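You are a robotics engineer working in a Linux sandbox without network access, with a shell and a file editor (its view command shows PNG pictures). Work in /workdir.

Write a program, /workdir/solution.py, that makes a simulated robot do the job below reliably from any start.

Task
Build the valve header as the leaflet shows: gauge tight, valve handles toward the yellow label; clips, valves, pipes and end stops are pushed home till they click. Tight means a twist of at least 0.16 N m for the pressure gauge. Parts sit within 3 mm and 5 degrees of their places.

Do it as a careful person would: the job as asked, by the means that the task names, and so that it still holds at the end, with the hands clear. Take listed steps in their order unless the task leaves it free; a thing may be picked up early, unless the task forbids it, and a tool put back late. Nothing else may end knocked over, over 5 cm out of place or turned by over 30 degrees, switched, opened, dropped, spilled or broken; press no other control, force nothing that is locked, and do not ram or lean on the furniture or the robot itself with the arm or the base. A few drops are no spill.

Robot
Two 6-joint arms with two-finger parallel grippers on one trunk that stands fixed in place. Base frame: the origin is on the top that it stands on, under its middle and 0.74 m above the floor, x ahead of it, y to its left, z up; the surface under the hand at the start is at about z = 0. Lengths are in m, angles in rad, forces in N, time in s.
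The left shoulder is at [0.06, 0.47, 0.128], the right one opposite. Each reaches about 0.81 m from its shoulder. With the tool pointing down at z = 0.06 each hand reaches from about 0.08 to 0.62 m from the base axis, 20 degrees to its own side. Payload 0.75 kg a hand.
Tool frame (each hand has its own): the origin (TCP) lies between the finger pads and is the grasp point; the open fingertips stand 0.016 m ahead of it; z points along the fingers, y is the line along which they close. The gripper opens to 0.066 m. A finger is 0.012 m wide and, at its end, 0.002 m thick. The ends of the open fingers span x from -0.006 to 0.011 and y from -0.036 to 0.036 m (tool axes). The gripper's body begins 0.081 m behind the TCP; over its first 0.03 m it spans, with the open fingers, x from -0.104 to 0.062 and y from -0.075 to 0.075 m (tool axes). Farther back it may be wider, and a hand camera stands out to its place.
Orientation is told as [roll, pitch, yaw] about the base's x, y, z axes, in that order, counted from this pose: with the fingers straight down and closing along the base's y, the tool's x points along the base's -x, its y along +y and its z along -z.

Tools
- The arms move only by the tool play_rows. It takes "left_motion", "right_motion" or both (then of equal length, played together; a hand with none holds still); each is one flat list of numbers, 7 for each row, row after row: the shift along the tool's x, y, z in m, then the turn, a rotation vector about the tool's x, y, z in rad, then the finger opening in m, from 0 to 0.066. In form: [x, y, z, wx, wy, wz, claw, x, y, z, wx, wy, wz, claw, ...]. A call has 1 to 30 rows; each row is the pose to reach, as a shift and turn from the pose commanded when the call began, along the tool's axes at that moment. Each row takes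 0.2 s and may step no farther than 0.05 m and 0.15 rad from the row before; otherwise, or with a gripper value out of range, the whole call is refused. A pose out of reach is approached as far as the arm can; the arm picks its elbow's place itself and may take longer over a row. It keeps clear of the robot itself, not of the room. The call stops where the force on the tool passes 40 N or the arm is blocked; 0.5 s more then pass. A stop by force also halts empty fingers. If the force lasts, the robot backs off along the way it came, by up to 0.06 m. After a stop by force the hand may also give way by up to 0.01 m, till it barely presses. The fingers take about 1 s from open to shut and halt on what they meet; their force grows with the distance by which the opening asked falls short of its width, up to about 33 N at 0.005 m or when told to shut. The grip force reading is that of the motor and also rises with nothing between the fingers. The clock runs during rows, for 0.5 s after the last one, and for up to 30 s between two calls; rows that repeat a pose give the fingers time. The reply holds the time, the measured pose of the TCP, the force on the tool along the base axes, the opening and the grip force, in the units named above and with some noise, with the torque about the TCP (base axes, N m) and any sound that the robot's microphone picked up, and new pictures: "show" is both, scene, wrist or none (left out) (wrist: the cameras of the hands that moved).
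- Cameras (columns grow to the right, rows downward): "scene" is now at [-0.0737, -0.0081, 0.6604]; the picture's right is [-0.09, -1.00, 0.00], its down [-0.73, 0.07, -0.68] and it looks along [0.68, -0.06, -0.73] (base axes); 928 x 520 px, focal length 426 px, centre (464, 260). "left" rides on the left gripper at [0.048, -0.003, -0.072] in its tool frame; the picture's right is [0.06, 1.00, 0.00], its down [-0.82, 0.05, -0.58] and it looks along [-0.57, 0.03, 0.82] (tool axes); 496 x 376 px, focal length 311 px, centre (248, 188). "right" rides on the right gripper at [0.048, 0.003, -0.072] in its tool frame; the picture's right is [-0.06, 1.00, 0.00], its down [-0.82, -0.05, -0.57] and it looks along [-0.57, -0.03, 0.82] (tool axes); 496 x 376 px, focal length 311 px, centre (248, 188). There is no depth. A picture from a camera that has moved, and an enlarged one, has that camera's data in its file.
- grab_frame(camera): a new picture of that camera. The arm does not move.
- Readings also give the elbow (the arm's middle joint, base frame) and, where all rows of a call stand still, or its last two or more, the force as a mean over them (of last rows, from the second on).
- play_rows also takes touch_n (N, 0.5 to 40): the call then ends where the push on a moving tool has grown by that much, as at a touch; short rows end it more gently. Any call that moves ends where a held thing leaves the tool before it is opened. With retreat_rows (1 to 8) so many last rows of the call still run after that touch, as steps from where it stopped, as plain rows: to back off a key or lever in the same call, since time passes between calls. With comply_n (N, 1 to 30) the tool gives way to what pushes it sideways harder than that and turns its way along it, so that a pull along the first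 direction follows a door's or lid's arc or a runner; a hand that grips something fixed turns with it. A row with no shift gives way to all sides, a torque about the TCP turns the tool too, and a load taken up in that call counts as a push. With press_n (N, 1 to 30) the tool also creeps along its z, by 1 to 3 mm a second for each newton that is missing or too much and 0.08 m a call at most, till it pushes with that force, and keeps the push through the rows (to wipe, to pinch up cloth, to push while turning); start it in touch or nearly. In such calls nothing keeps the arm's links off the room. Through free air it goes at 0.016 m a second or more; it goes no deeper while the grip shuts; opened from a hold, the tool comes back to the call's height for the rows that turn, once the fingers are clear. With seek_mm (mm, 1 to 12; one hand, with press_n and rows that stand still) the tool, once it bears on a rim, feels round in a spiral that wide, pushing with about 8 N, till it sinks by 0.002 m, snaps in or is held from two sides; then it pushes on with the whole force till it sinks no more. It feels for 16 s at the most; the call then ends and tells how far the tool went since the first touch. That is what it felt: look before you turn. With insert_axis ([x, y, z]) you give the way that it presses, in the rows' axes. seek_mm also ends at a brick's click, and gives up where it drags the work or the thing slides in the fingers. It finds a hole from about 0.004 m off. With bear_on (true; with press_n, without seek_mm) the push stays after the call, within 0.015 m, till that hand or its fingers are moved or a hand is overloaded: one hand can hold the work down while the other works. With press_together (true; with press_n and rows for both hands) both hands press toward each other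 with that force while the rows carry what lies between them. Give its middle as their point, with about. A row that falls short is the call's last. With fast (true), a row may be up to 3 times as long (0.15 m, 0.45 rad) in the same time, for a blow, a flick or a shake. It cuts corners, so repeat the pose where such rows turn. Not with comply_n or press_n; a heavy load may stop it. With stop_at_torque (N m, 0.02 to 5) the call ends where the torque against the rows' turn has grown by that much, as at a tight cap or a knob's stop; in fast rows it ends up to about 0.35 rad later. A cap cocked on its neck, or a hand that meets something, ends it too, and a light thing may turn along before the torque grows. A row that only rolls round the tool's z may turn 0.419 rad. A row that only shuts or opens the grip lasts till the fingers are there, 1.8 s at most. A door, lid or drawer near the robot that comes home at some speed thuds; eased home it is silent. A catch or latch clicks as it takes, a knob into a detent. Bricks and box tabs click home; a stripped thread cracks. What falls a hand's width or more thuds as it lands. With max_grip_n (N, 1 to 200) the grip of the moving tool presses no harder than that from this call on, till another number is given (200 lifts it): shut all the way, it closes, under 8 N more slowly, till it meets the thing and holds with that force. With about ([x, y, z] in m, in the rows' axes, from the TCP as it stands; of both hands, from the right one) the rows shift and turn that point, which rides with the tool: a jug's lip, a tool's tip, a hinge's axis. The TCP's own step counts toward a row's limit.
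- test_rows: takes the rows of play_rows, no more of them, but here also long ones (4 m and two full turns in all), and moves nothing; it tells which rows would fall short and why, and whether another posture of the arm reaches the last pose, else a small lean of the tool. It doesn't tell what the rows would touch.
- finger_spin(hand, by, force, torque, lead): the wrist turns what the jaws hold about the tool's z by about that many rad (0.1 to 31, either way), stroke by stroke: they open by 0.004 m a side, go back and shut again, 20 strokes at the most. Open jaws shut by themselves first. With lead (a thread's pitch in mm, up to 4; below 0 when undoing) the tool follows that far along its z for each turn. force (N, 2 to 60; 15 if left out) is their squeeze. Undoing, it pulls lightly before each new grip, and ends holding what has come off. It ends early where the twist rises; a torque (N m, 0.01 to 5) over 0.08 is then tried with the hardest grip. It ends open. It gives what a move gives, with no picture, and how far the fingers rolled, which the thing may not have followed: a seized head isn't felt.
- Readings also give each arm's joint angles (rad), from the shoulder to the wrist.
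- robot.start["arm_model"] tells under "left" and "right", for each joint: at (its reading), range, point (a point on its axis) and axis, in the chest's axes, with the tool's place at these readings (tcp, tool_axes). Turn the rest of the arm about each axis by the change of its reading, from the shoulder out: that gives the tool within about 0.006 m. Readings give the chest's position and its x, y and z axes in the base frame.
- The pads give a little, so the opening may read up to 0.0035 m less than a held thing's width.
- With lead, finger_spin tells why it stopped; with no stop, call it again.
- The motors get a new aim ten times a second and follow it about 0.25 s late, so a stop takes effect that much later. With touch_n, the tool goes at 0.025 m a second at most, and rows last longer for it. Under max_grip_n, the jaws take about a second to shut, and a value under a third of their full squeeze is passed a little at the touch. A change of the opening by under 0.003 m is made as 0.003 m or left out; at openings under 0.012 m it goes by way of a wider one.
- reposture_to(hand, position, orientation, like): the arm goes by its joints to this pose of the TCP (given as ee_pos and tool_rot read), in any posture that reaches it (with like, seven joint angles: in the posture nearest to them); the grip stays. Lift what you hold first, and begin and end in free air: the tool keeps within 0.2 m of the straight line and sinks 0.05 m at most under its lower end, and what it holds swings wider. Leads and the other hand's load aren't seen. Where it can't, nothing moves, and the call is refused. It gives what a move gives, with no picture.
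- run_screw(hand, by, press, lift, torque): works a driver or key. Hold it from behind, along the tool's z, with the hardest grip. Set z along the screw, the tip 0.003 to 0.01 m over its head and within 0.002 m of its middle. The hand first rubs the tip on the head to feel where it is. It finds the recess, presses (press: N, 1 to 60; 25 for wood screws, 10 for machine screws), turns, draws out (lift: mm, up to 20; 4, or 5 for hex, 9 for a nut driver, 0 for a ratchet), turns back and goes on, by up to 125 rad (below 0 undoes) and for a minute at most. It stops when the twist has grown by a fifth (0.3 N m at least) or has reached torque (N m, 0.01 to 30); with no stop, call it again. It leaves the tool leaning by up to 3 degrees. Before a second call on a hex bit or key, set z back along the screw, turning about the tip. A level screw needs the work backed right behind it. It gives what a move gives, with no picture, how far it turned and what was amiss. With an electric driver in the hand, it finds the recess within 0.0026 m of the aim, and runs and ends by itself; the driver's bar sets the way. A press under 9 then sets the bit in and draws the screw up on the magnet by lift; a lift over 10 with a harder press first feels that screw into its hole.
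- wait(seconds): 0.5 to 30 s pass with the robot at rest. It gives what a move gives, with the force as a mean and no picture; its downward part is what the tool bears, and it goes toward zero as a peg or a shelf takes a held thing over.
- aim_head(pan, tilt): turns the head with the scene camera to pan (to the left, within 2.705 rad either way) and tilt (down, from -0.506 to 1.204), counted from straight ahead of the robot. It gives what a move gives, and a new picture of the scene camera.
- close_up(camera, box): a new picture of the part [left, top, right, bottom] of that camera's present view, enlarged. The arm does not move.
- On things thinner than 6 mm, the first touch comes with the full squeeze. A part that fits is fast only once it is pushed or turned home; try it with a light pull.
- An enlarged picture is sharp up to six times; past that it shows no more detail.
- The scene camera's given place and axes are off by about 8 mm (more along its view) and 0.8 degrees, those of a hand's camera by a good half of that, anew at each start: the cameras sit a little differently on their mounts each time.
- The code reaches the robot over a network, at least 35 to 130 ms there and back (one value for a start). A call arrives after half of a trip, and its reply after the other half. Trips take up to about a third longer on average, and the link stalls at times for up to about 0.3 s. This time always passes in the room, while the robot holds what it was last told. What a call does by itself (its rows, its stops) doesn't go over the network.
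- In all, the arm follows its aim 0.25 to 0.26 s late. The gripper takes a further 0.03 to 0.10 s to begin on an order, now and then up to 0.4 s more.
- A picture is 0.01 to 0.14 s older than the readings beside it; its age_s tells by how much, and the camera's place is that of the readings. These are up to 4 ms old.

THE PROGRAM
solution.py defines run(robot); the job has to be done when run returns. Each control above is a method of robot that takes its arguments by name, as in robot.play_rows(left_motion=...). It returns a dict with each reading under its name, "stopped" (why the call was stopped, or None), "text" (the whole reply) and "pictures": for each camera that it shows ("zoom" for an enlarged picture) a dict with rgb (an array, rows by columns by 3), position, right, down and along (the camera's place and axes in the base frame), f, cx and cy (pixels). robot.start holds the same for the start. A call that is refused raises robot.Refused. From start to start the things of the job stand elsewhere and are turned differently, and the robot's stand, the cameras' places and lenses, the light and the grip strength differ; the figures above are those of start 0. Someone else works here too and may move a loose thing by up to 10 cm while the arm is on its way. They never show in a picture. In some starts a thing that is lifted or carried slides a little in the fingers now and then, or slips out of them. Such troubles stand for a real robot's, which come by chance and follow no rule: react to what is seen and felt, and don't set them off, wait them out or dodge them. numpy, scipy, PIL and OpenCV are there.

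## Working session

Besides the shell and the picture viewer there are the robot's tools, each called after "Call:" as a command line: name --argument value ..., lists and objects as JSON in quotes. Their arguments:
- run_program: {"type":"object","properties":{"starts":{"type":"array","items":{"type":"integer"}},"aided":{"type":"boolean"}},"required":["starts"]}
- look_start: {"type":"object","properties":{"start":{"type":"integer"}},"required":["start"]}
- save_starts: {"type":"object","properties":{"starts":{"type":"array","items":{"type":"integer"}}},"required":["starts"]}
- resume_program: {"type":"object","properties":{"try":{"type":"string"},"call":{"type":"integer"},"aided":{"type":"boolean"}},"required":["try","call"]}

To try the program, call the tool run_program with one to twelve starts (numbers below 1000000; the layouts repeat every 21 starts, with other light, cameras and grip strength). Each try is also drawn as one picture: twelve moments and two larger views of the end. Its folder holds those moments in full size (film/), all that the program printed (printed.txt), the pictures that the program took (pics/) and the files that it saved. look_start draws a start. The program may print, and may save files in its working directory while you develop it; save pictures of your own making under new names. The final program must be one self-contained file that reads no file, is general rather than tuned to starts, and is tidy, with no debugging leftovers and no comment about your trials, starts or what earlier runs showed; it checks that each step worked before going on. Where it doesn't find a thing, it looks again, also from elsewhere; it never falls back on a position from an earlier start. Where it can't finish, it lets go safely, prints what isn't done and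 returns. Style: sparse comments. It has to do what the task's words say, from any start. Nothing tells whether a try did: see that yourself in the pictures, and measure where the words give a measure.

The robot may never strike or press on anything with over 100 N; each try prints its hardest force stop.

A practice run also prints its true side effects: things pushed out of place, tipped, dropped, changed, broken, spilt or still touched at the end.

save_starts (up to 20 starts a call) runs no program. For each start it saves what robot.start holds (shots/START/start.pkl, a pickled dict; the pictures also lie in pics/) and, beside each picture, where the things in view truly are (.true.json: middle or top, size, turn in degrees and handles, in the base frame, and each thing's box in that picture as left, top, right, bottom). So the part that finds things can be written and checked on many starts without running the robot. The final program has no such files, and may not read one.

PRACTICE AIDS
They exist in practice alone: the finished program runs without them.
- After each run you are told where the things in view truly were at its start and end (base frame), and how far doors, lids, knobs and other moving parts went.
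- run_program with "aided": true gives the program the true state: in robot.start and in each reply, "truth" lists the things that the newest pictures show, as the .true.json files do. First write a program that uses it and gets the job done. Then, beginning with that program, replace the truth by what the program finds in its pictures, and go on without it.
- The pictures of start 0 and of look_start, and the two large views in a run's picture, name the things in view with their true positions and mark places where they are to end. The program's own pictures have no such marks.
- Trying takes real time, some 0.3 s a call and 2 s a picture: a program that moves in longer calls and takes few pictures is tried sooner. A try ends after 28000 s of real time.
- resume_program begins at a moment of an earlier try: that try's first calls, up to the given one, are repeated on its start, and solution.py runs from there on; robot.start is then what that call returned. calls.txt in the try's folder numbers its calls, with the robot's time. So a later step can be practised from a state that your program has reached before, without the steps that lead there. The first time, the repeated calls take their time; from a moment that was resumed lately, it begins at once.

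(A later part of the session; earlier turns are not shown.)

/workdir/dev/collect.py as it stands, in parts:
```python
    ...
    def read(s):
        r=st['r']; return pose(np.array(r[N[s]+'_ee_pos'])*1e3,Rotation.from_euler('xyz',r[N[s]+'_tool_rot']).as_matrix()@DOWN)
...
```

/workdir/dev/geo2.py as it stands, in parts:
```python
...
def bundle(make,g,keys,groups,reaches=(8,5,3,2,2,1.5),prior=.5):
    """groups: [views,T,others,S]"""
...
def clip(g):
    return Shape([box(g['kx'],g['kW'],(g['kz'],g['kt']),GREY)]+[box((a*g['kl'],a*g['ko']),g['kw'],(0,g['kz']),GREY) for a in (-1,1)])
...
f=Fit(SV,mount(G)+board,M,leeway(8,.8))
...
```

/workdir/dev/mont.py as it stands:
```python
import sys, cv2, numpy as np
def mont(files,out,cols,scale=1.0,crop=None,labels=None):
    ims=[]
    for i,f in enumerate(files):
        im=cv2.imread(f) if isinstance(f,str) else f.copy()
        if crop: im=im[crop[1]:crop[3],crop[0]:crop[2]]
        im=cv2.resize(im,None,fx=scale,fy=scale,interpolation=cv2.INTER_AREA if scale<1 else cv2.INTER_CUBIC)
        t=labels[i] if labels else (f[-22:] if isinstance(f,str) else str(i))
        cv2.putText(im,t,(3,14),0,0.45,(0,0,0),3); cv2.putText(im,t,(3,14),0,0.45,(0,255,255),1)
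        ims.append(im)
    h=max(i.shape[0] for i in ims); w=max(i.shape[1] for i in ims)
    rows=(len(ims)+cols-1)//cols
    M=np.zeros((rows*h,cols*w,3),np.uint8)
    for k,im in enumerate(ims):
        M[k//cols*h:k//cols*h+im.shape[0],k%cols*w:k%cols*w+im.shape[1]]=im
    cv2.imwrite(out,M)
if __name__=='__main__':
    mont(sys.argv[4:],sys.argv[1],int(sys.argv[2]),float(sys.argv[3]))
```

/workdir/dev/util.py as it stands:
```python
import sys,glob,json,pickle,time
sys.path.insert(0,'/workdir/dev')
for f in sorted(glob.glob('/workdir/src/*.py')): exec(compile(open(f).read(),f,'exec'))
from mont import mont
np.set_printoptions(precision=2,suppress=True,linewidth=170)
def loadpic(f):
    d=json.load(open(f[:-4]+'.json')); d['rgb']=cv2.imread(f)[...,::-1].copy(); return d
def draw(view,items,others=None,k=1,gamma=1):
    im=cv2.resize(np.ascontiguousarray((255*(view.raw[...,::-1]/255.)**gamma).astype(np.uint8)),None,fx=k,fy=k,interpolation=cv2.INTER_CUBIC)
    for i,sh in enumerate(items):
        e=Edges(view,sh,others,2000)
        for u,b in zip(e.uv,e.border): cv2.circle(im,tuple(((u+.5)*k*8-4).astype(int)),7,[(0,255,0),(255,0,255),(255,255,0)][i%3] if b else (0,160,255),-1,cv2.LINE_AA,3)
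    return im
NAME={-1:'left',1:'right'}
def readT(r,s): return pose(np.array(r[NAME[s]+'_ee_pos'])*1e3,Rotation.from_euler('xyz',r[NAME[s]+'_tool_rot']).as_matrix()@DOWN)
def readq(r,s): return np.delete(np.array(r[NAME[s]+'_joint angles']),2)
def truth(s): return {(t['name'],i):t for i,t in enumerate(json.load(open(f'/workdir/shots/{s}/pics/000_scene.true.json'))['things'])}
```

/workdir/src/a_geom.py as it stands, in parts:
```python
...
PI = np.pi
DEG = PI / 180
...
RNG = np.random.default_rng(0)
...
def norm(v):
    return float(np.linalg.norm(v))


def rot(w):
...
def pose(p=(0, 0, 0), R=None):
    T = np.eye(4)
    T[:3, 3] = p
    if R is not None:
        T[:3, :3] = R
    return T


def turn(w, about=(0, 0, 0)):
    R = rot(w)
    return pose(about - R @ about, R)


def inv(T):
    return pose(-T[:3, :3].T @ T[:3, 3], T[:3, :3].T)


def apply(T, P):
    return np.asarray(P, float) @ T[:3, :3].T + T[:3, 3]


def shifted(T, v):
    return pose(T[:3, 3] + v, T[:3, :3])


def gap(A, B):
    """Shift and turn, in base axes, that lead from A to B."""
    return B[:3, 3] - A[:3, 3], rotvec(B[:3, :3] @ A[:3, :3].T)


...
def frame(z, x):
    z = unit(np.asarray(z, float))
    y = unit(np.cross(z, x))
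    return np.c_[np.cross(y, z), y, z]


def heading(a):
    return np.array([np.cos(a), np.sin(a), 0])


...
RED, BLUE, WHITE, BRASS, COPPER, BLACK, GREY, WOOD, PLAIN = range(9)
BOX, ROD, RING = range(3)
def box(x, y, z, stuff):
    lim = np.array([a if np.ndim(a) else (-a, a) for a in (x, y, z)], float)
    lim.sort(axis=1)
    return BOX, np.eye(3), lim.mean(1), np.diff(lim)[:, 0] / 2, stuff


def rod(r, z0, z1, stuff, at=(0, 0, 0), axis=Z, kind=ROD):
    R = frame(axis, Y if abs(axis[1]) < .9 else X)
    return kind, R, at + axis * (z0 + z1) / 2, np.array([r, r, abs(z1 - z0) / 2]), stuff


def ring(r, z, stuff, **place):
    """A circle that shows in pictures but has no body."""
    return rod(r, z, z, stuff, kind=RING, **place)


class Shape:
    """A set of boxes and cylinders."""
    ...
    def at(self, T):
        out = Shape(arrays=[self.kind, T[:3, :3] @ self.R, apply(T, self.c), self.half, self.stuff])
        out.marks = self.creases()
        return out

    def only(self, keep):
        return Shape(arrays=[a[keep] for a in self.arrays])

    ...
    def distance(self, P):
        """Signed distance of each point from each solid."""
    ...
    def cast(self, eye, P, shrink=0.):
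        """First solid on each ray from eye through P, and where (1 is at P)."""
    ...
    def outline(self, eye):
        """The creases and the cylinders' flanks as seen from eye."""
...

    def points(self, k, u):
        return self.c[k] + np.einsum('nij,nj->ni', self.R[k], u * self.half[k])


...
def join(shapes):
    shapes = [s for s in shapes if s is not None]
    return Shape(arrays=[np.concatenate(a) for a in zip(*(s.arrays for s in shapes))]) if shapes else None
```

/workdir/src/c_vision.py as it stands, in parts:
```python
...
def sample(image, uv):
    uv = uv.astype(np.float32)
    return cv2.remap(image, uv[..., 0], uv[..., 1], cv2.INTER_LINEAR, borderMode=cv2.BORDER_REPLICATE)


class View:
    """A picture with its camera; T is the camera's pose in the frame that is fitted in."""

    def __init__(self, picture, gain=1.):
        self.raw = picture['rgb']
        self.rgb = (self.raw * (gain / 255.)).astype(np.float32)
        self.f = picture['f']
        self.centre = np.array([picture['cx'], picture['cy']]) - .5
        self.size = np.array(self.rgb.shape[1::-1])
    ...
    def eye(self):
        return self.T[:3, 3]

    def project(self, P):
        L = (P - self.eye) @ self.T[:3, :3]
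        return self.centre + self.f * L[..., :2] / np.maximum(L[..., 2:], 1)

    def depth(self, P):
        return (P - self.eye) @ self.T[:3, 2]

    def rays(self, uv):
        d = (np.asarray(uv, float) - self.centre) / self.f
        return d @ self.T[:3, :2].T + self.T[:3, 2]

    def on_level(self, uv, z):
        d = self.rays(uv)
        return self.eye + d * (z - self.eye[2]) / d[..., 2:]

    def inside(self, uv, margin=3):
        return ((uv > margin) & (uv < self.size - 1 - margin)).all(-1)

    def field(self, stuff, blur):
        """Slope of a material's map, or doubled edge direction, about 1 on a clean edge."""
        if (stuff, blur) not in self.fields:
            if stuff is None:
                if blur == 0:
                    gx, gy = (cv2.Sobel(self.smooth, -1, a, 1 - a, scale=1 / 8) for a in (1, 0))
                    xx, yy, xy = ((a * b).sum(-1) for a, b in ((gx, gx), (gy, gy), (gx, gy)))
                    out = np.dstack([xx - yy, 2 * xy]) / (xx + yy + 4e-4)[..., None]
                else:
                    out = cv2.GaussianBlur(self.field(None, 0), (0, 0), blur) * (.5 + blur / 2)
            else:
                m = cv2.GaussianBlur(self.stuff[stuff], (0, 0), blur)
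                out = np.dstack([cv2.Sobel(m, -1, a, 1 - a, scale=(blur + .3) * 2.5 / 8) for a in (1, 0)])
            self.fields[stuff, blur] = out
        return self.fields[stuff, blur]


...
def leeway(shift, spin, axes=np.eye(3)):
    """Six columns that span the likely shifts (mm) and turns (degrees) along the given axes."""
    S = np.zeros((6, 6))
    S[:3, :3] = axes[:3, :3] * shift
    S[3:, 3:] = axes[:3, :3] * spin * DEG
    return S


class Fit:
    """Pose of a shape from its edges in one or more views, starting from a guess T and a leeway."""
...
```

View /workdir/view/a.png

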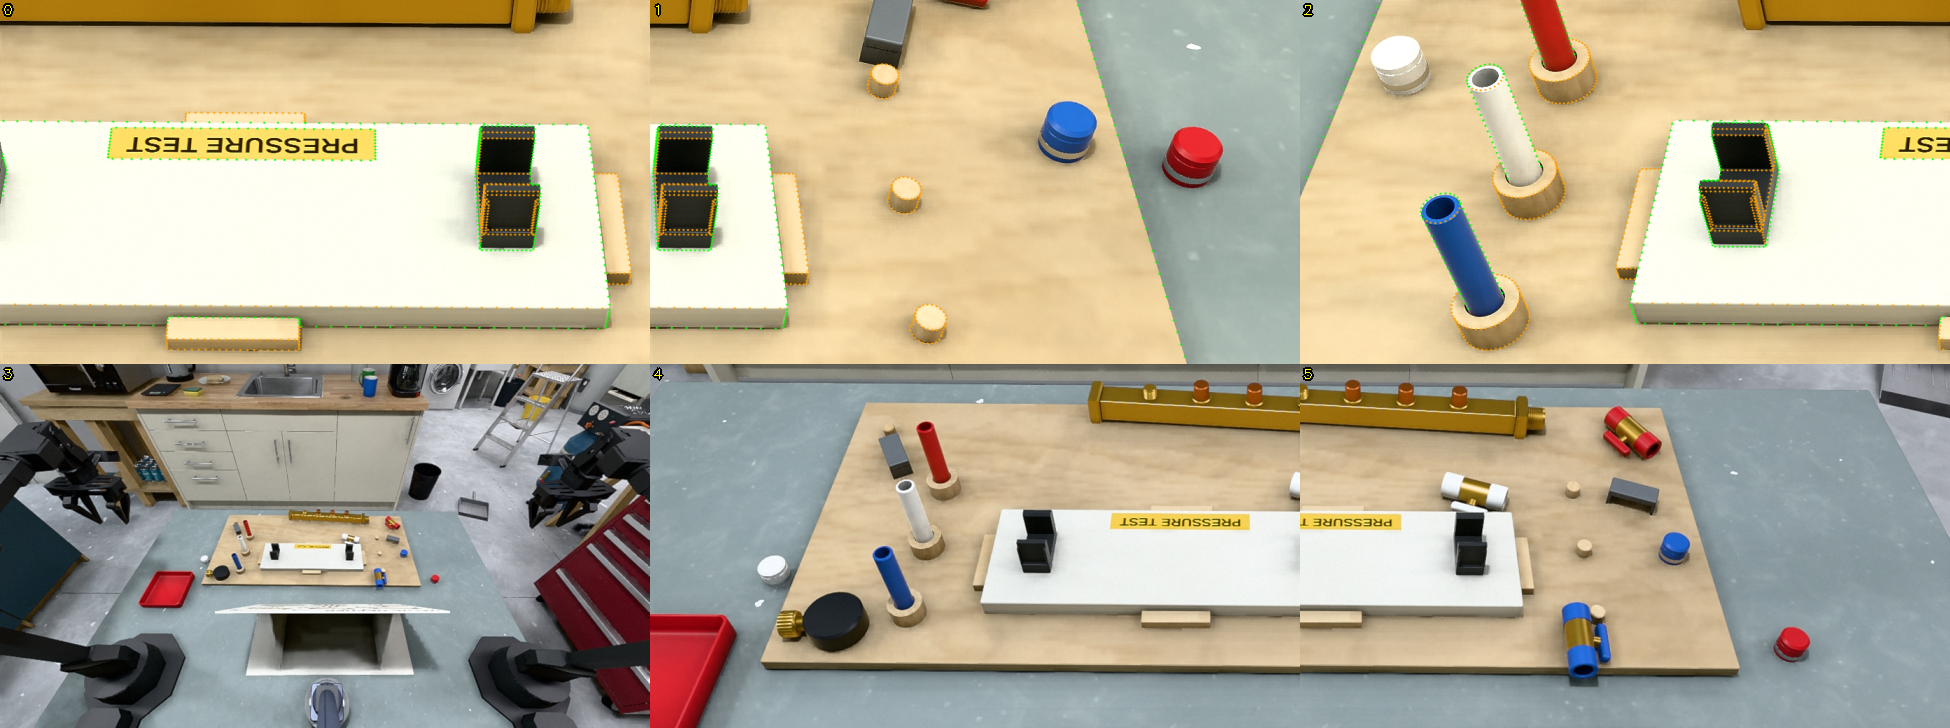

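View /workdir/view/b.png

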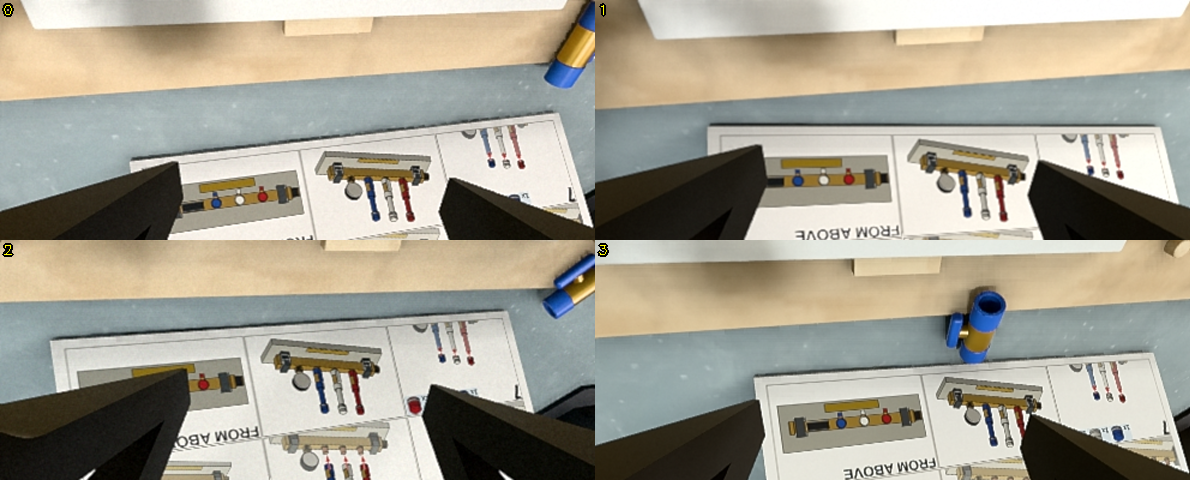

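```bash
cd /workdir; cat > src/b_parts.py <<'EOF'


# ---------------------------------------------------------------- the parts

BOARD_TOP = 14.
BOARD_X, BOARD_Y = (-105., 225.), 350.
COLOURS = {'blue': BLUE, 'white': WHITE, 'red': RED}
HOLDER_X = {'blue': -55., 'white': 20., 'red': 95.}
SPIGOT_Y = {'blue': 32., 'white': -23., 'red': -78.}
STUD_Y, SADDLE_Y = 86.3, 125.3


def board_shape():
    s = [box(BOARD_X, BOARD_Y, (-BOARD_TOP, 0), WOOD), rod(5, 0, 8, WOOD, np.array([175., 310, 0]))]
    for a in (-1, 1):
        s += [box((56 * a, 68 * a), 30, (0, 8.5), WOOD), box(30, (171 * a, 183 * a), (0, 8.5), WOOD)]
    for x in HOLDER_X.values():
        s += [rod(7, 0, 11, WOOD, np.array([x, -235, 0])), rod(15, 0, 17, WOOD, np.array([x, 235, 0]))]
    return Shape(s)


def mount_shape():
    s = [box(55, 170, (0, 16), WHITE), box((31, 51), 65, (15, 16.1), BRASS)]
    for y in (-SADDLE_Y, SADDLE_Y):
        span = (y - 12.3, y + 12.3)
        s.append(box(22.6, span, (16, 28), BLACK))
        for a in (-1, 1):
            s += [box((13.5 * a, 19.9 * a), span, (28, 53.5), BLACK), box((15.5 * a, 19.4 * a), span, (52.5, 55.5), BLACK)]
            s += [box((19.9 * a, 22.6 * a), (y + 10.6 * b, y + 12.3 * b), (28, 50.5), BLACK) for b in (-1, 1)]
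    return Shape(s)


def header_shape():
    s = [box(12.7, 140, 12.7, BRASS), rod(11.7, -168, -150, BRASS, axis=Y), rod(6.9, 12.7, 24.5, BRASS, STUD_Y * Y)]
    for a in (-1, 1):
        s += [box(16, (140 * a, 149 * a), 14.8, BRASS), box(14.8, (140 * a, 149 * a), 16, BRASS),
              box(14.8, (145 * a, 150 * a), 14.8, BRASS)]
    for y in SPIGOT_Y.values():
        s += [rod(10.3, 12.7, 16, BRASS, y * Y), rod(7.9, 16, 32, COPPER, y * Y), rod(6.9, 31, 33, COPPER, y * Y)]
    return Shape(s)


def clip_shape():
    return Shape([box(23, 10, (13, 19), GREY)] + [box((20.4 * a, 23 * a), 9.8, (0, 13), GREY) for a in (-1, 1)])


def gauge_shape():
    return Shape([rod(10.7, 0, 15.5, BRASS), rod(5.4, 15.5, 21, BRASS), rod(25, -8.5, 12, BLACK, 45 * Z, X),
                  rod(23, -10.5, -8, BLACK, 45 * Z, X), rod(23, 11, 12.2, PLAIN, 45 * Z, X)])


def valve_shape(c):
    return Shape([rod(12, .7, 17.5, c), rod(11.3, 0, 1, c), rod(11.3, 17.5, 44.5, BRASS), rod(12, 44.5, 61.3, c),
                  rod(11.3, 61, 62, c), rod(4.8, 10, 19, BRASS, 31 * Z, X), box((18.3, 25), 5.1, (13.7, 48.3), c),
                  ring(7.8, 0, c), ring(7.8, 62, c)])


def pipe_shape(c):
    return Shape([rod(8, 0, 85, c), ring(5.7, 0, c), ring(5.7, 85, c)])


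def stop_shape(c):
    return Shape([rod(12, .5, 3.5, c), rod(12, 3.5, 7.8, PLAIN), rod(12, 7.8, 16, c), rod(12, 16, 19.8, c),
                  rod(10, 19.8, 22, c), ring(8, .5, c)])


def skin(shape):
    """Points all over a shape's edges and flanks."""
    found = [shape.outline(d * 1e4) for d in (X, Y, X + Y, X - Y)]
    P = np.concatenate([shape.points(k, u) for k, u, _ in found])
    return P[np.unique(np.round(P / 3.5), axis=0, return_index=True)[1]]


BOARD, MOUNT = board_shape(), mount_shape()
EOF
cat > dev/t.py <<'EOF'
exec(open('/workdir/dev/util.py').read())
A=[]
for s in range(40):
    d=pickle.load(open(f'/workdir/shots/{s}/start.pkl','rb')); tr=truth(s)
    m=[t for (n,_),t in tr.items() if n=='header mount']
    if not m: continue
    my=m[0]['centre'][1]*1e3
    for c in ('scene','left','right'):
        v=View(d['pictures'][c]); row=[]
        for P in (np.c_[RNG.uniform(330,640,900),RNG.uniform(-330,330,900)+my,np.full(900,14)],np.c_[RNG.uniform(380,450,900),RNG.uniform(-100,100,900)+my,np.full(900,30)]):
            uv=v.project(P); uv=uv[v.inside(uv)]
            if len(uv)<30: row.append(np.full(3,np.nan)); continue
            col=sample(v.rgb,uv[:,None])[:,0]
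            ok=(col.max(1)>.35)&(((col[:,0]-col[:,2])>.13*col[:,0])==(P[0,2]==14))
            row.append(np.median(col[ok],0) if ok.sum()>20 else np.full(3,np.nan))
        A.append(np.r_[row[0],row[1]])
A=np.array(A); 
for i,c in enumerate(('scene','left','right')):
    a=A[i::3]; print(c,'wood v',np.nanpercentile(a[:,0],[0,10,50,90,100]),'g/r',np.nanpercentile(a[:,1]/a[:,0],[0,10,50,90,100]),'b/r',np.nanpercentile(a[:,2]/a[:,0],[0,10,50,90,100]))
    print('   white v',np.nanpercentile(a[:,3],[0,10,50,90,100]),'g/r',np.nanpercentile(a[:,4]/a[:,3],[0,10,50,90,100]),'b/r',np.nanpercentile(a[:,5]/a[:,3],[0,10,50,90,100]))
for s in range(21):
    print(s,' | '.join(f"{n.split()[0][0]}{n.split()[-1][:2]} {t['centre'][0]*1e3:.0f},{t['centre'][1]*1e3:.0f} {t['yaw']:.0f}/{t['tilt']}" for (n,_),t in truth(s).items() if 'valve' in n and 'board' not in n))
EOF
python3 dev/t.py 2>&1 | grep -v Warn
```

```text
scene wood v [0.62 0.74 0.83 0.98 0.99] g/r [0.85 0.86 0.89 0.92 0.98] b/r [0.6  0.64 0.69 0.71 0.81]
   white v [0.81 0.88 0.95 1.   1.  ] g/r [0.97 0.98 1.   1.03 1.09] b/r [0.89 0.92 0.98 1.01 1.09]
left wood v [0.49 0.62 0.82 0.89 0.98] g/r [0.85 0.86 0.88 0.92 0.94] b/r [0.36 0.62 0.67 0.71 0.76]
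   white v [0.77 0.85 0.95 1.   1.  ] g/r [0.98 0.99 1.   1.03 1.19] b/r [0.9  0.93 0.98 1.   1.19]
right wood v [0.6  0.73 0.84 0.95 0.99] g/r [0.81 0.86 0.88 0.91 0.93] b/r [0.6  0.62 0.68 0.72 0.76]
   white v [0.73 0.89 0.96 1.   1.  ] g/r [0.98 0.99 1.   1.03 1.06] b/r [0.88 0.93 0.98 1.03 1.06]
0 rva 599,-235 164/90 | wva 632,-54 69/90 | bva 293,-196 173/90
1 rva 545,-236 -165/90 | wva 508,-343 70/90 | bva 312,-276 -145/111
2 rva 527,-185 90/0 | wva 472,-169 178/90 | bva 386,-212 -52/90
3 rva 462,-308 -64/90 | wva 594,-325 47/90 | bva 306,-130 148/71
4 rva 632,-5 -43/90 | wva 499,-244 -42/90 | bva 328,110 -179/90
5 rva 528,-98 -52/90 | wva 522,-226 -173/90 | bva 332,-124 -179/90
6 rva 640,-354 6/90 | wva 436,-314 103/90 | bva 309,-241 142/71
7 rva 522,-81 134/90 | wva 462,-255 -157/90 | bva 329,-136 -170/90
8 rva 465,-234 -92/90 | wva 625,-164 -180/90 | bva 332,-26 78/88
9 rva 621,-248 -136/90 | wva 466,-235 -63/90 | bva 364,-211 75/90
10 rva 387,-255 -75/90 | wva 561,-248 127/90 | bva 331,-124 80/88
11 rva 602,-174 118/90 | wva 480,-161 126/90 | bva 328,-76 -155/90
12 rva 515,-311 82/90 | wva 515,-242 -119/90 | bva 344,-251 -155/90
13 rva 594,-251 122/90 | wva 505,-85 160/90 | bva 340,-172 -92/90
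14 rva 517,-154 -103/90 | wva 449,-242 135/90 | bva 395,-174 -168/90
15 rva 525,-181 -17/90 | wva 626,-148 -28/90 | bva 332,-239 59/88
16 rva 512,-70 152/90 | wva 428,-222 -83/90 | bva 309,-20 149/69
17 rva 450,-344 69/90 | wva 635,-260 42/90 | bva 330,-219 86/88
18 rva 543,-291 -110/90 | wva 456,-279 65/90 | bva 311,-254 -139/108
19 rva 566,-236 39/90 | wva 568,-131 -136/90 | bva 388,-225 -106/90
20 rva 590,-241 162/90 | wva 430,-237 163/90 | bva 310,-113 139/71
```

```bash
cd /workdir; cat > dev/t.py <<'EOF'
exec(open("/workdir/dev/geo2.py").read().rsplit("\nif __"+"name__",1)[0])
def leaf(g):
    a,b=np.array([g['xb'],0,g['zb']]),np.array([g['xt'],0,g['zt']]); R=frame(b-a,X)
    return Shape([(BOX,R,(a+b)/2-R[:,0]*1.5,np.array([1.5,g['hw'],norm(b-a)/2]),WHITE),box((g['x0'],g['x1']),g['bw'],(0,g['bt']),PLAIN)])
g=dict(xb=92,zb=8,xt=-57,zt=265,hw=210,x0=-96,x1=90,bw=150,bt=4)
gs=[]
for st,(x,y,yaw,my) in {13:(160,-7,91,50),14:(179,19,84,50),15:(193,15,91,0),16:(168,-48,88,50)}.items():
    log=pickle.load(open(f'/workdir/runs/012_start{st}/log.pkl','rb'))
    vs=[View(log[2]['r']['pictures']['scene'])]+[View(log[i]['r']['pictures']['zoom']) for i in (3,4)]
    M=pose([425,my,14]); f=Fit(vs[:1],BOARD+MOUNT,M,leeway(10,.8)); f=Fit(vs[1:],BOARD+MOUNT,f.T,leeway(3,.3))
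    for v in vs: v.T=M@inv(f.T)@v.told
    print(st,f.score,gap(f.T,M)[0],gap(f.T,M)[1]/DEG,vs[0].eye)
    gs.append([vs[:1],pose([x,y,0],rot(Z*(yaw-90)*DEG)),None,leeway([.3,.3,.01],[.01,.01,.3])])
bundle(leaf,g,['xb','xt','zt','hw','x0','bw'],gs,(14,10,8,5,3,2,2))
mont([draw(q[0][0],[leaf(g).at(q[1])],k=2)[600:1000,500:1400] for q in gs],'/workdir/view/a.png',2,.9)
EOF
python3 dev/t.py 2>&1 | grep -v Warn
```

```text
13 0.45258132286597397 [-12.09   6.63   3.27] [-0.26 -0.04  0.32] [-87.18   6.79 661.23]
14 0.42969130209791406 [-2.05  8.9  -0.04] [ 0.13 -0.01  0.19] [-76.79   5.85 657.99]
15 0.4772695995396931 [ 0.51 -7.07 -6.92] [ 0.37  0.32 -0.53] [-70.92  -6.63 653.79]
16 0.4417581527919413 [2.81 6.87 1.08] [ 0.1  -0.12  0.26] [-73.18   3.71 658.11]
xb=94.25(0.28) xt=-53.66(0.61) zt=262.78(1.17) hw=216.25(0.88) x0=-97.02(0.26) bw=133.93(0.44) rms 0.32
```

View /workdir/view/a.png

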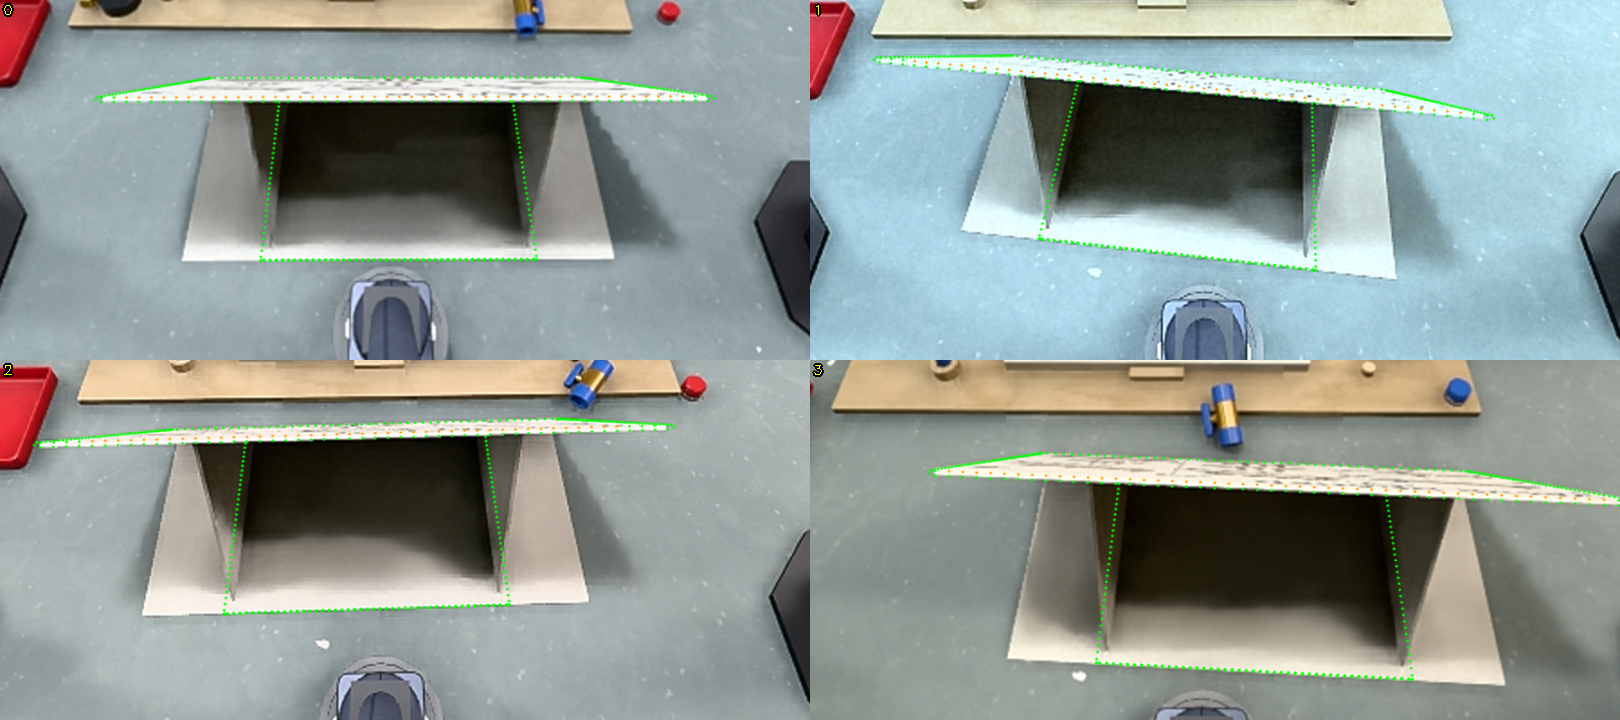

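```bash
cd /workdir; python3 - <<'EOF'
s=open('src/b_parts.py').read()
s=s[:s.index('def skin(shape)')]
s+='''def leaflet_shape():
    return Shape([slab([95, 0, 8], [-55, 0, 265], X, -3, (-210, 210), WHITE), box((-97, 90), 210, (0, 4), PLAIN)])


BOARD, MOUNT, LEAFLET = board_shape(), mount_shape(), leaflet_shape()
FLIP = turn(PI * Z)


class Part:
    """A loose thing: its shape, the ways it can lie (ups), and the turns that leave it looking the same (twins)."""

    def __init__(self, name, shape, middle, ups, twins=(), colour=None):
        self.name, self.shape, self.middle, self.colour = name, shape, np.array(middle, float), colour
        self.kind = name.split()[-1]
        self.round = self.kind in ('pipe', 'stop')
        self.twins = np.array([np.eye(4)] + list(twins))
        self.stuffs = [s for s in np.unique(shape.stuff) if s < WOOD]
        P = np.concatenate([shape.points(*shape.outline(d * 1e4)[:2]) for d in (X, Y, X + Y, X - Y)])
        self.skin = P[np.unique(np.round(P / 3.5), axis=0, return_index=True)[1]]
        self.radius = np.linalg.norm(self.skin - self.middle, axis=1).max()
        self.rests = []
        for up in ups:
            R = frame(up, Z if abs(up[2]) < .9 else X).T
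            self.rests.append(pose(np.r_[-(R @ self.middle)[:2], -(P @ R[2]).min()], R))
        self.T, self.home = None, False

    def centre(self, T=None):
        return apply(self.T if T is None else T, self.middle)

    def lying(self, step):
        """Its poses on a level top, with the middle over the origin."""
        out = []
        for rest in self.rests:
            whole = step if self.round and abs(rest[2, 2]) > .9 else 180 if self.kind == 'clip' and rest[2, 2] else 360
            out += [turn(a * DEG * Z) @ rest for a in np.arange(0, whole, step)]
        return out


def make_parts():
    spins = [turn(a * DEG * Z) for a in range(15, 360, 15)]
    parts = [Part('header', header_shape(), (0, -3, 0), (Z, X, -X))]
    for colour, c in COLOURS.items():
        parts.append(Part(colour + ' pipe', pipe_shape(c), 42.5 * Z, (Z, X), spins, colour))
    for colour, c in COLOURS.items():
        parts.append(Part(colour + ' valve', valve_shape(c), (2, 0, 31), ((-.28, .96, 0), Z), [turn(PI * X, 31 * Z)], colour))
    parts.append(Part('gauge', gauge_shape(), 38 * Z, (Z, X, -X)))
    for which in ('first', 'second'):
        parts.append(Part(which + ' clip', clip_shape(), 12 * Z, (Z, -Z, Y, X), [FLIP]))
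    for colour, c in COLOURS.items():
        parts.append(Part(colour + ' stop', stop_shape(c), 11 * Z, (Z, -Z, X), spins, colour))
    return parts
'''
open('src/b_parts.py','w').write(s)
s=open('src/a_geom.py').read()
s=s.replace('''def rod(r,''','''def slab(a, b, across, wide, thick, stuff):
    """A box from a to b that reaches by wide toward across; thick is its span along the third axis."""
    a, b = np.array(a, float), np.array(b, float)
    R = frame(b - a, across)
    _, _, c, half, _ = box((0, wide), thick, (0, norm(b - a)), stuff)
    return BOX, R, a + R @ c, half, stuff


def rod(r,''')
s=s.replace('''    def points(self, k, u):''','''    def near(self, p, reach):
        return self.only(self.distance(np.asarray(p, float)[None])[:, 0] < reach)

    def hulls(self):
        a = (np.arange(12) + .5) * PI / 6
        u = np.array([np.c_[np.cos(a), np.sin(a), 0 * a + s] for s in (-1, 1)]).reshape(1, -1, 3)
        u = np.where(self.kind[:, None, None] == BOX, np.sign(u), u)
        return self.c[:, None] + (u * self.half[:, None]) @ self.R.transpose(0, 2, 1)

    def points(self, k, u):''')
open('src/a_geom.py','w').write(s)
s=open('src/c_vision.py').read()
s=s.replace('''class View:''','''def white_balance(rgb):
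    """Gains that give the board's plywood its usual tint."""
    c = rgb[::3, ::3].reshape(-1, 3) + 1e-3
    g, b = c[:, 1] / c[:, 0], c[:, 2] / c[:, 0]
    wood = (c[:, 0] > 100) & (c[:, 0] < 250) & (b > .5) & (b < .86) & (g < 1.03) & (g / b > 1.15) & (g / b < 1.45)
    if wood.mean() < .02:
        return np.ones(3)
    gain = np.array([1, .88 / np.median(g[wood]), .68 / np.median(b[wood])])
    return gain / gain.min()


class View:''')
s=s.replace('''    def field(self''','''    def paint(self, shape, scale):
        """The pixels that a shape covers, in the picture shrunk by scale."""
        mask = np.zeros(np.round(self.size[::-1] / scale).astype(int), np.uint8)
        for P in shape.hulls():
            if self.depth(P).min() > 5:
                uv = np.clip((self.project(P) + .5) / scale - .5, -1e4, 1e4)
                cv2.fillConvexPoly(mask, cv2.convexHull(np.round(uv * 4).astype(np.int32)), 1, shift=2)
        return mask

    def field(self''')
open('src/c_vision.py','w').write(s)
EOF
cat > src/e_bench.py <<'EOF'


# ---------------------------------------------------------------- the bench

TABLE = np.array([[200., -600], [720, 600]])
FOUND = .42


class Bench:
    """Where everything is, as last seen."""

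    def __init__(self):
        self.board = self.mount = self.leaflet = None
        self.parts = make_parts()

    def __getitem__(self, name):
        return next(p for p in self.parts if p.name == name)

    def base(self):
        return None if self.board is None else BOARD.at(self.board) + MOUNT.at(self.mount)

    def shape(self, *without):
        placed = [p.shape.at(p.T) for p in self.parts if p.T is not None and p not in without]
        return join([self.base(), None if self.leaflet is None else LEAFLET.at(self.leaflet)] + placed)

    def ground(self, p):
        if self.board is None:
            return BOARD_TOP
        x, y, _ = apply(inv(self.board), p)
        if abs(x) < 55 and abs(y) < 170:
            return BOARD_TOP + 16
        return BOARD_TOP * (BOARD_X[0] < x < BOARD_X[1] and abs(y) < BOARD_Y)

    def level_round(self, p, reach):
        return len({self.ground(p + reach * heading(a)) for a in np.arange(8) * PI / 4}) == 1

    def settled(self, part, T, ray):
        """The pose T, slid along the line of sight till the part lies on what is under it."""
        under = self.base().only(self.base().kind == BOX).near(part.centre(T), part.radius + 40)
        step = ray / abs(ray[2])
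        P = apply(T, part.skin)
        for s in np.arange(-20, 25, .5):
            Q = P + s * step
            if min(Q[:, 2].min(), under.distance(Q).min(initial=9)) < -1.2:
                break
        return shifted(T, (s - 1.5) * step)


class Search:
    """Looks for a part in one view, by the colours that the known things leave unexplained."""

    def __init__(self, view, bench, part, hidden=None):
        self.view, self.bench, self.part = view, bench, part
        self.known = join([bench.shape(part), hidden])
        self.cell = max(1.4, part.radius / 22)
        far = view.depth(view.on_level(view.centre if view.T[2, 2] < -.3 else view.size * [.5, 0], 20))
        self.scale = max(1., self.cell * view.f / far)
        size = tuple(np.round(view.size / self.scale).astype(int))
        self.maps = {s: cv2.resize(view.stuff[s], size, interpolation=cv2.INTER_AREA) for s in part.stuffs}
        self.free = np.ones(size[::-1], np.float32)
        if self.known is not None:
            k = self.known
            top = k.hulls()[..., 2].max(1)
            flat = (k.stuff == WOOD) | ((top < BOARD_TOP + 18) & (k.half.max(1) > 60) & (k.half.max(1) < 200))
            self.free -= view.paint(k.only(~flat), self.scale)
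            for s in self.maps:
                same = (k.stuff == s) | ((s == GREY) & (k.stuff == BLACK))
                self.maps[s] *= self.free * (1 - cv2.dilate(view.paint(k.only(same), self.scale), np.ones((3, 3))))
        self.any = np.max(list(self.maps.values()), 0)

    def seeds(self, near=None):
        view, blur = self.view, self.part.radius / self.cell / 2.5
        heat = np.prod([cv2.GaussianBlur(m, (0, 0), blur) for m in self.maps.values()], 0) ** (1 / len(self.maps))
        if len(self.maps) == 1:
            heat = heat - cv2.GaussianBlur(self.any, (0, 0), 2.5 * blur)
        rows, columns = np.nonzero((heat == cv2.dilate(heat, np.ones((int(3 * blur) | 1,) * 2))) & (heat > .02))
        out = []
        for i in np.argsort(-heat[rows, columns]):
            uv = (np.array([columns[i], rows[i]]) + .5) * self.scale - .5
            p = view.on_level(uv, 25)
            if view.rays(uv)[2] < 0 and (p[:2] > TABLE[0]).all() and (p[:2] < TABLE[1] + 15).all():
                if near is None or norm((p - near)[:2]) < self.part.radius + 15:
                    out.append(uv)
        return out[:4]

    def match(self, T, reach):
        """How well the colours agree with the part at T, at the best shift within reach cells."""
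        view, shape = self.view, self.part.shape.at(T)
        uv = (view.project(shape.hulls().reshape(-1, 3)) + .5) / self.scale - .5
        lo, hi = np.floor(uv.min(0)).astype(int) - 3, np.ceil(uv.max(0)).astype(int) + 4
        if (hi - lo).max() > 160:
            return -1., np.zeros(2)
        grid = np.dstack(np.meshgrid(np.arange(lo[0], hi[0]), np.arange(lo[1], hi[1])))
        first, far = shape.cast(view.eye, view.eye + view.rays((grid.reshape(-1, 2) + .5) * self.scale - .5))
        label = np.where(np.isfinite(far), shape.stuff[first], -1).reshape(grid.shape[:2])
        inside = (label >= 0) & (label < WOOD)
        rim = (cv2.dilate((label >= 0).astype(np.uint8), np.ones((7, 7))) > 0) & (label < 0)

        def total(image, template):
            window = cv2.warpAffine(image, np.c_[np.eye(2), reach - lo], tuple(hi - lo + 2 * reach), flags=cv2.INTER_NEAREST)
            return cv2.matchTemplate(window, template.astype(np.float32), cv2.TM_CCORR)

        score = sum(total(m, label == s) for s, m in self.maps.items()) - .25 * total(self.free, inside)
        score = score / (inside.sum() + 1) - .6 * total(self.any, rim) / (rim.sum() + 1)
        _, best, _, at = cv2.minMaxLoc(score.astype(np.float32))
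        return best, (np.array(at) - reach) * self.scale

    def placed(self, rest, uv):
        height = self.part.centre(rest)[2]
        level = self.bench.ground(self.view.on_level(uv, BOARD_TOP + height))
        return shifted(rest, self.view.on_level(uv, level + height) - height * Z)

    def polish(self, T, shift=2., spin=7.):
        """The part's pose near T, and how sure that is."""
        part, view = self.part, self.view
        centre = part.centre(T)
        tilt = 1.5 if self.bench.level_round(centre, part.radius + 6) or part.kind == 'header' else 10
        S = leeway([shift, shift, .3], [tilt, tilt, spin])
        fit = Fit([view], part.shape, T, S, self.known, part.middle, tries=200)
        return fit.score + .6 * self.match(fit.T, 0)[0] - .002 * fit.x @ fit.x, fit.T

    def find(self, near=None, keep=3):
        step = 7.5 if self.part.radius > 100 else 15
        guesses = []
        for uv in self.seeds(near):
            for rest in self.part.lying(step):
                score, shift = self.match(self.placed(rest, uv), 16)
                guesses.append((score, self.placed(rest, uv + shift)))
        chosen = []
        for score, T in sorted(guesses, key=lambda g: -g[0]):
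            if score > .1 and len(chosen) < keep and all(unlike(self.part, T, C) > 1 for C in chosen):
                chosen.append(T)
        return max((self.polish(T, self.cell * 1.5, step / 2) for T in chosen), key=lambda f: f[0], default=(0., None))


def unlike(part, A, B):
    """How far two poses of a part differ; 1 is 10 mm or 35 degrees."""
    turned = np.arccos(np.clip((np.einsum('ij,nij->n', A[:3, :3], (B @ part.twins)[:, :3, :3]).max() - 1) / 2, -1, 1))
    return max(norm(part.centre(A) - part.centre(B)) / 10, turned / (35 * DEG))
EOF
cat > dev/t.py <<'EOF'
exec(open("/workdir/dev/util.py").read())
ims=[]
for st,my in {13:50,14:50,15:0,16:50}.items():
    log=pickle.load(open(f'/workdir/runs/012_start{st}/log.pkl','rb')); t0=time.time()
    gain=white_balance(log[3]['r']['pictures']['zoom']['rgb'])
    vs=[View(log[2]['r']['pictures']['scene'],gain)]+[View(log[i]['r']['pictures']['zoom'],gain) for i in (3,4)]
    b=Bench(); mp=Part('mount',MOUNT,(0,0,16),(Z,))
    sc,T=Search(vs[0],b,mp).find(); print(st,gain,'mount',round(sc,2),T[:3,3],T[:3,0],time.time()-t0)
    M=pose([425,my,14]); f=Fit(vs[:1],BOARD+MOUNT,M,leeway(10,.8)); f=Fit(vs[1:],BOARD+MOUNT,f.T,leeway(3,.3))
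    for v in vs: v.T=M@inv(f.T)@v.told
    b.board=b.mount=M
    tr=[t for t in truth(st).values()]
    for p in b.parts:
        t0=time.time()
        if p.kind=='pipe': res=[Search(vs[1],b,p).polish(M@pose([HOLDER_X[p.colour],235,0]))]
        else: res=[Search(v,b,p).find() for v in vs[1:]]
        sc,T=max(res,key=lambda r:r[0])
        if T is not None:
            T=b.settled(p,T,p.centre(T)-vs[0].eye); p.T=T if sc>.3 else None
            c=p.centre(T); e=min([np.array(t['centre'])*1e3-c for t in tr if p.kind in t['name']],key=norm)
            print('  ',p.name,[round(r[0],2) for r in res],c,T[:3,2],'err',e,round(time.time()-t0,1))
        else: print('  ',p.name,'none')
    ims+=[draw(v,[p.shape.at(p.T) for p in b.parts if p.T is not None],b.base()) for v in vs[1:]]
mont([i[:470] for i in ims],'/workdir/view/a.png',2,.9)
EOF
python3 dev/t.py 2>&1 | grep -v Warn
```

```text
13 [1.06 1.05 1.  ] mount 0.86 [435.63  42.86  13.99] [ 1.   -0.01  0.  ] 0.7032403945922852
   header [np.float64(0.67), np.float64(0.61)] [621.62  -1.27  30.49] [ 1.   -0.07 -0.  ] err [ 1.38 -5.73  8.51] 0.6
   blue pipe [np.float64(0.77)] [368.6  284.01  56.46] [-0.01  0.    1.  ] err [1.4  0.99 0.54] 0.0
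   white pipe [np.float64(0.58)] [444.5  284.81  56.49] [-0.01 -0.    1.  ] err [0.5  0.19 0.51] 0.0
   red pipe [np.float64(0.77)] [518.53 283.98  56.45] [-0.01 -0.    1.  ] err [1.47 1.02 0.55] 0.0
   blue valve [0.0, np.float64(0.83)] [ 338.15 -166.57   26.42] [-1.    0.04  0.02] err [ 1.85 -5.43 -2.42] 0.3
   white valve [0.0, np.float64(0.72)] [493.6 -83.9  41.4] [0.27 0.96 0.08] err [ 11.4  -1.1 -17.4] 1.0
   red valve [0.0, np.float64(0.78)] [ 595.36 -255.84   25.41] [0.83 0.55 0.  ] err [-1.36  4.84 -1.41] 0.3
   gauge [np.float64(0.78), 0.0] [351.38 347.58  28.2 ] [ 0.08 -0.99  0.06] err [ 1.62  3.42 -3.2 ] 0.4
   first clip [np.float64(0.9), np.float64(0.74)] [557.13 341.74  26.49] [0.01 0.01 1.  ] err [ 0.87  0.26 -2.49] 0.9
   second clip [np.float64(0.4), np.float64(0.74)] [ 507.43 -241.26   26.04] [0.01 0.   1.  ] err [ 1.57  0.26 -2.04] 0.8
   blue stop [0.0, np.float64(0.78)] [ 441.89 -267.83   24.48] [0. 0. 1.] err [0.11 0.83 0.52] 0.1
   white stop [np.float64(0.31), np.float64(0.13)] [420.97 423.85  10.86] [-0.01 -0.01  1.  ] err [-2.97 -2.85  0.14] 0.3
   red stop [np.float64(0.47), np.float64(0.84)] [ 346.79 -353.01   10.48] [ 0.01 -0.    1.  ] err [0.21 1.01 0.52] 0.2
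14 [1.24 1.09 1.  ] mount 0.73 [427.6   40.92  14.  ] [ 1. -0.  0.] 0.5471901893615723
   header [np.float64(0.73), np.float64(0.56)] [573.09  47.14  30.99] [ 1.   -0.01 -0.  ] err [ 1.91 -6.14  8.01] 0.6
   blue pipe [np.float64(0.83)] [368.41 284.83  56.46] [-0.   -0.01  1.  ] err [1.59 0.17 0.54] 0.0
   white pipe [np.float64(0.61)] [444.34 284.98  56.49] [-0. -0.  1.] err [0.66 0.02 0.51] 0.0
   red pipe [np.float64(0.86)] [518.24 284.78  56.45] [-0.01 -0.    1.  ] err [1.76 0.22 0.55] 0.0
   blue valve [0.0, np.float64(0.82)] [ 398.06 -173.04   25.9 ] [-0.22  0.97  0.01] err [-3.06 -0.96 -1.9 ] 0.3
   white valve [0.0, np.float64(0.56)] [ 451.32 -246.02   25.92] [0.7  0.71 0.01] err [-2.32  4.02 -1.92] 0.9
   red valve [0.0, np.float64(0.87)] [ 516.9  -149.98   25.38] [-0.98  0.22 -0.  ] err [ 0.1  -4.02 -1.38] 0.2
   gauge [np.float64(0.9), 0.0] [557.99 338.86  26.18] [-0.86 -0.51  0.  ] err [ 4.01  2.14 -1.18] 0.7
   first clip [np.float64(0.27), np.float64(0.41)] [ 676.53 -591.19    7.07] [-0.   -0.01 -1.  ] err [-138.53  386.19   16.93] 1.0
   second clip [np.float64(0.27), np.float64(0.55)] [ 536.9  -205.11   26.52] [0.01 0.01 1.  ] err [ 1.1   0.11 -2.52] 0.9
   blue stop [0.0, np.float64(0.99)] [ 489.2  -337.23   10.51] [ 0. -0.  1.] err [-0.2   1.23  0.49] 0.1
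   white stop [np.float64(0.54), np.float64(0.32)] [474.03 377.37  24.49] [-0.  0.  1.] err [-0.03 -0.37  0.51] 0.3
   red stop [np.float64(0.43), np.float64(0.88)] [ 551.65 -281.73   24.99] [ 0.05 -0.02  1.  ] err [0.35 0.73 0.01] 0.2
15 [1.   1.02 1.  ] mount 0.83 [428.72   7.25  14.04] [1.   0.01 0.  ] 0.5557253360748291
   header [np.float64(0.69), np.float64(0.62)] [573.43  -2.5   31.49] [ 1.   -0.    0.01] err [ 1.57 -6.5   7.51] 0.6
   blue pipe [np.float64(0.81)] [368.06 234.9   56.45] [-0.01 -0.01  1.  ] err [1.94 0.1  0.55] 0.0
   white pipe [np.float64(0.57)] [443.94 235.14  56.48] [-0.01 -0.    1.  ] err [ 1.06 -0.14  0.52] 0.0
   red pipe [np.float64(0.83)] [518.34 235.04  56.45] [-0.01  0.    1.  ] err [ 1.66 -0.04  0.55] 0.0
   blue valve [0.0, np.float64(0.87)] [ 326.45 -242.14   25.91] [ 0.77 -0.64  0.06] err [ 5.55  3.14 -1.91] 0.2
   white valve [0.0, np.float64(0.58)] [ 621.92 -145.37   25.38] [-0.46 -0.89 -0.  ] err [ 4.08 -2.63 -1.38] 1.0
   red valve [0.0, np.float64(0.71)] [ 519.99 -179.06   25.44] [-0.29 -0.96  0.  ] err [ 5.01 -1.94 -1.44] 0.3
   gauge [np.float64(0.84), 0.0] [575.67 295.39  26.2 ] [-0.97  0.25 -0.01] err [ 3.33 -1.39 -1.2 ] 1.4
   first clip [np.float64(0.9), np.float64(0.93)] [ 443.79 -220.84   26.5 ] [0.02 0.01 1.  ] err [ 1.21 -0.16 -2.5 ] 1.1
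   second clip [np.float64(0.9), np.float64(0.29)] [594.08 194.    26.5 ] [0.02 0.   1.  ] err [ 0.92 -0.   -2.5 ] 1.1
   blue stop [0.0, np.float64(0.96)] [ 686.76 -279.06   10.47] [ 0. -0.  1.] err [-1.76  1.06  0.53] 0.1
   white stop [np.float64(0.39), np.float64(0.24)] [491.72 288.69  25.99] [-0.24 -0.97 -0.  ] err [-3.72 -5.69 -0.99] 0.4
   red stop [np.float64(0.44), np.float64(0.93)] [ 319.03 -359.17   23.49] [-0.   -0.07  1.  ] err [  7.97  -6.83 -12.49] 0.3
16 [1.   1.03 1.06] mount 0.87 [422.09  42.9   14.  ] [ 1.   -0.01  0.  ] 0.5509297847747803
   header [np.float64(0.81), np.float64(0.68)] [572.62  46.66  30.5 ] [0.01 0.   1.  ] err [ 2.38 -5.66  8.5 ] 0.8
   blue pipe [np.float64(0.76)] [368.61 285.18  56.47] [-0.   -0.01  1.  ] err [ 1.39 -0.18  0.53] 0.0
   white pipe [np.float64(0.61)] [444.68 284.97  56.49] [-0. -0.  1.] err [0.32 0.03 0.51] 0.0
   red pipe [np.float64(0.77)] [519.81 284.59  56.49] [-0.01  0.    1.  ] err [0.19 0.41 0.51] 0.0
   blue valve [np.float64(0.68), np.float64(0.7)] [308.52 -24.35  20.91] [0.93 0.17 0.33] err [ 0.48  4.35 -0.91] 0.5
   white valve [0.0, np.float64(0.72)] [ 426.62 -217.5    25.4 ] [-0.99 -0.12  0.01] err [ 1.38 -4.5  -1.4 ] 1.1
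   red valve [np.float64(0.57), np.float64(0.73)] [500.52 -70.55  40.91] [0.44 0.9  0.03] err [ 11.48   0.55 -16.91] 0.5
   gauge [np.float64(0.66), 0.0] [598.17 322.88  26.16] [ 0.8 -0.6 -0. ] err [ 0.83  3.12 -1.16] 1.4
   first clip [np.float64(0.84), np.float64(0.77)] [570.63 270.06  26.48] [0.02 0.   1.  ] err [ 2.37  0.94 -2.48] 1.0
   second clip [np.float64(0.37), np.float64(0.77)] [ 558.49 -244.     26.5 ] [0.02 0.   1.  ] err [ 2.51  0.   -2.5 ] 1.0
   blue stop [0.0, np.float64(0.83)] [ 337.39 -275.84   24.99] [ 0.05 -0.01  1.  ] err [0.61 0.84 0.01] 0.1
   white stop [np.float64(0.42), np.float64(0.43)] [ 704.54 -574.98   11.95] [-0.9   0.43  0.  ] err [-62.54 444.98  13.05] 0.3
   red stop [np.float64(0.46), np.float64(1.01)] [ 638.85 -130.35   29.94] [-0.76  0.14  0.63] err [ 3.15  0.35 -4.94] 0.2
```

```bash
cd /workdir; cat > dev/t2.py <<'EOF'
exec(open("/workdir/dev/util.py").read())
ims=[]
for st,my in {13:50,14:50,15:0,16:50}.items():
    log=pickle.load(open(f'/workdir/runs/012_start{st}/log.pkl','rb')); t0=time.time()
    gain=white_balance(log[3]['r']['pictures']['zoom']['rgb'])
    v=View(log[3]['r']['pictures']['zoom'],gain)
    a=(np.clip(v.rgb,0,1)[...,::-1]*255).astype(np.uint8); m=(np.dstack([v.stuff[WHITE],v.stuff[GREY],v.stuff[RED]])*255).astype(np.uint8)
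    ims+=[a[:450,:620],m[:450,:620]]
mont(ims,'/workdir/view/a.png',4,.78)
EOF
python3 dev/t2.py; grep -h -o '"name": "scrap tray[^}]*' shots/*/pics/000_scene.true.json | cut -c1-110 | sort | uniq -c
```

```text
      2 "name": "scrap tray", "centre": [0.3, 0.395, 0.013], "size": [0.12, 0.12, 0.026], "yaw": 90.0, "tilt": 0, "foo
      4 "name": "scrap tray", "centre": [0.3, 0.495, 0.013], "size": [0.12, 0.12, 0.026], "yaw": 90.0, "tilt": 0, "foo
```

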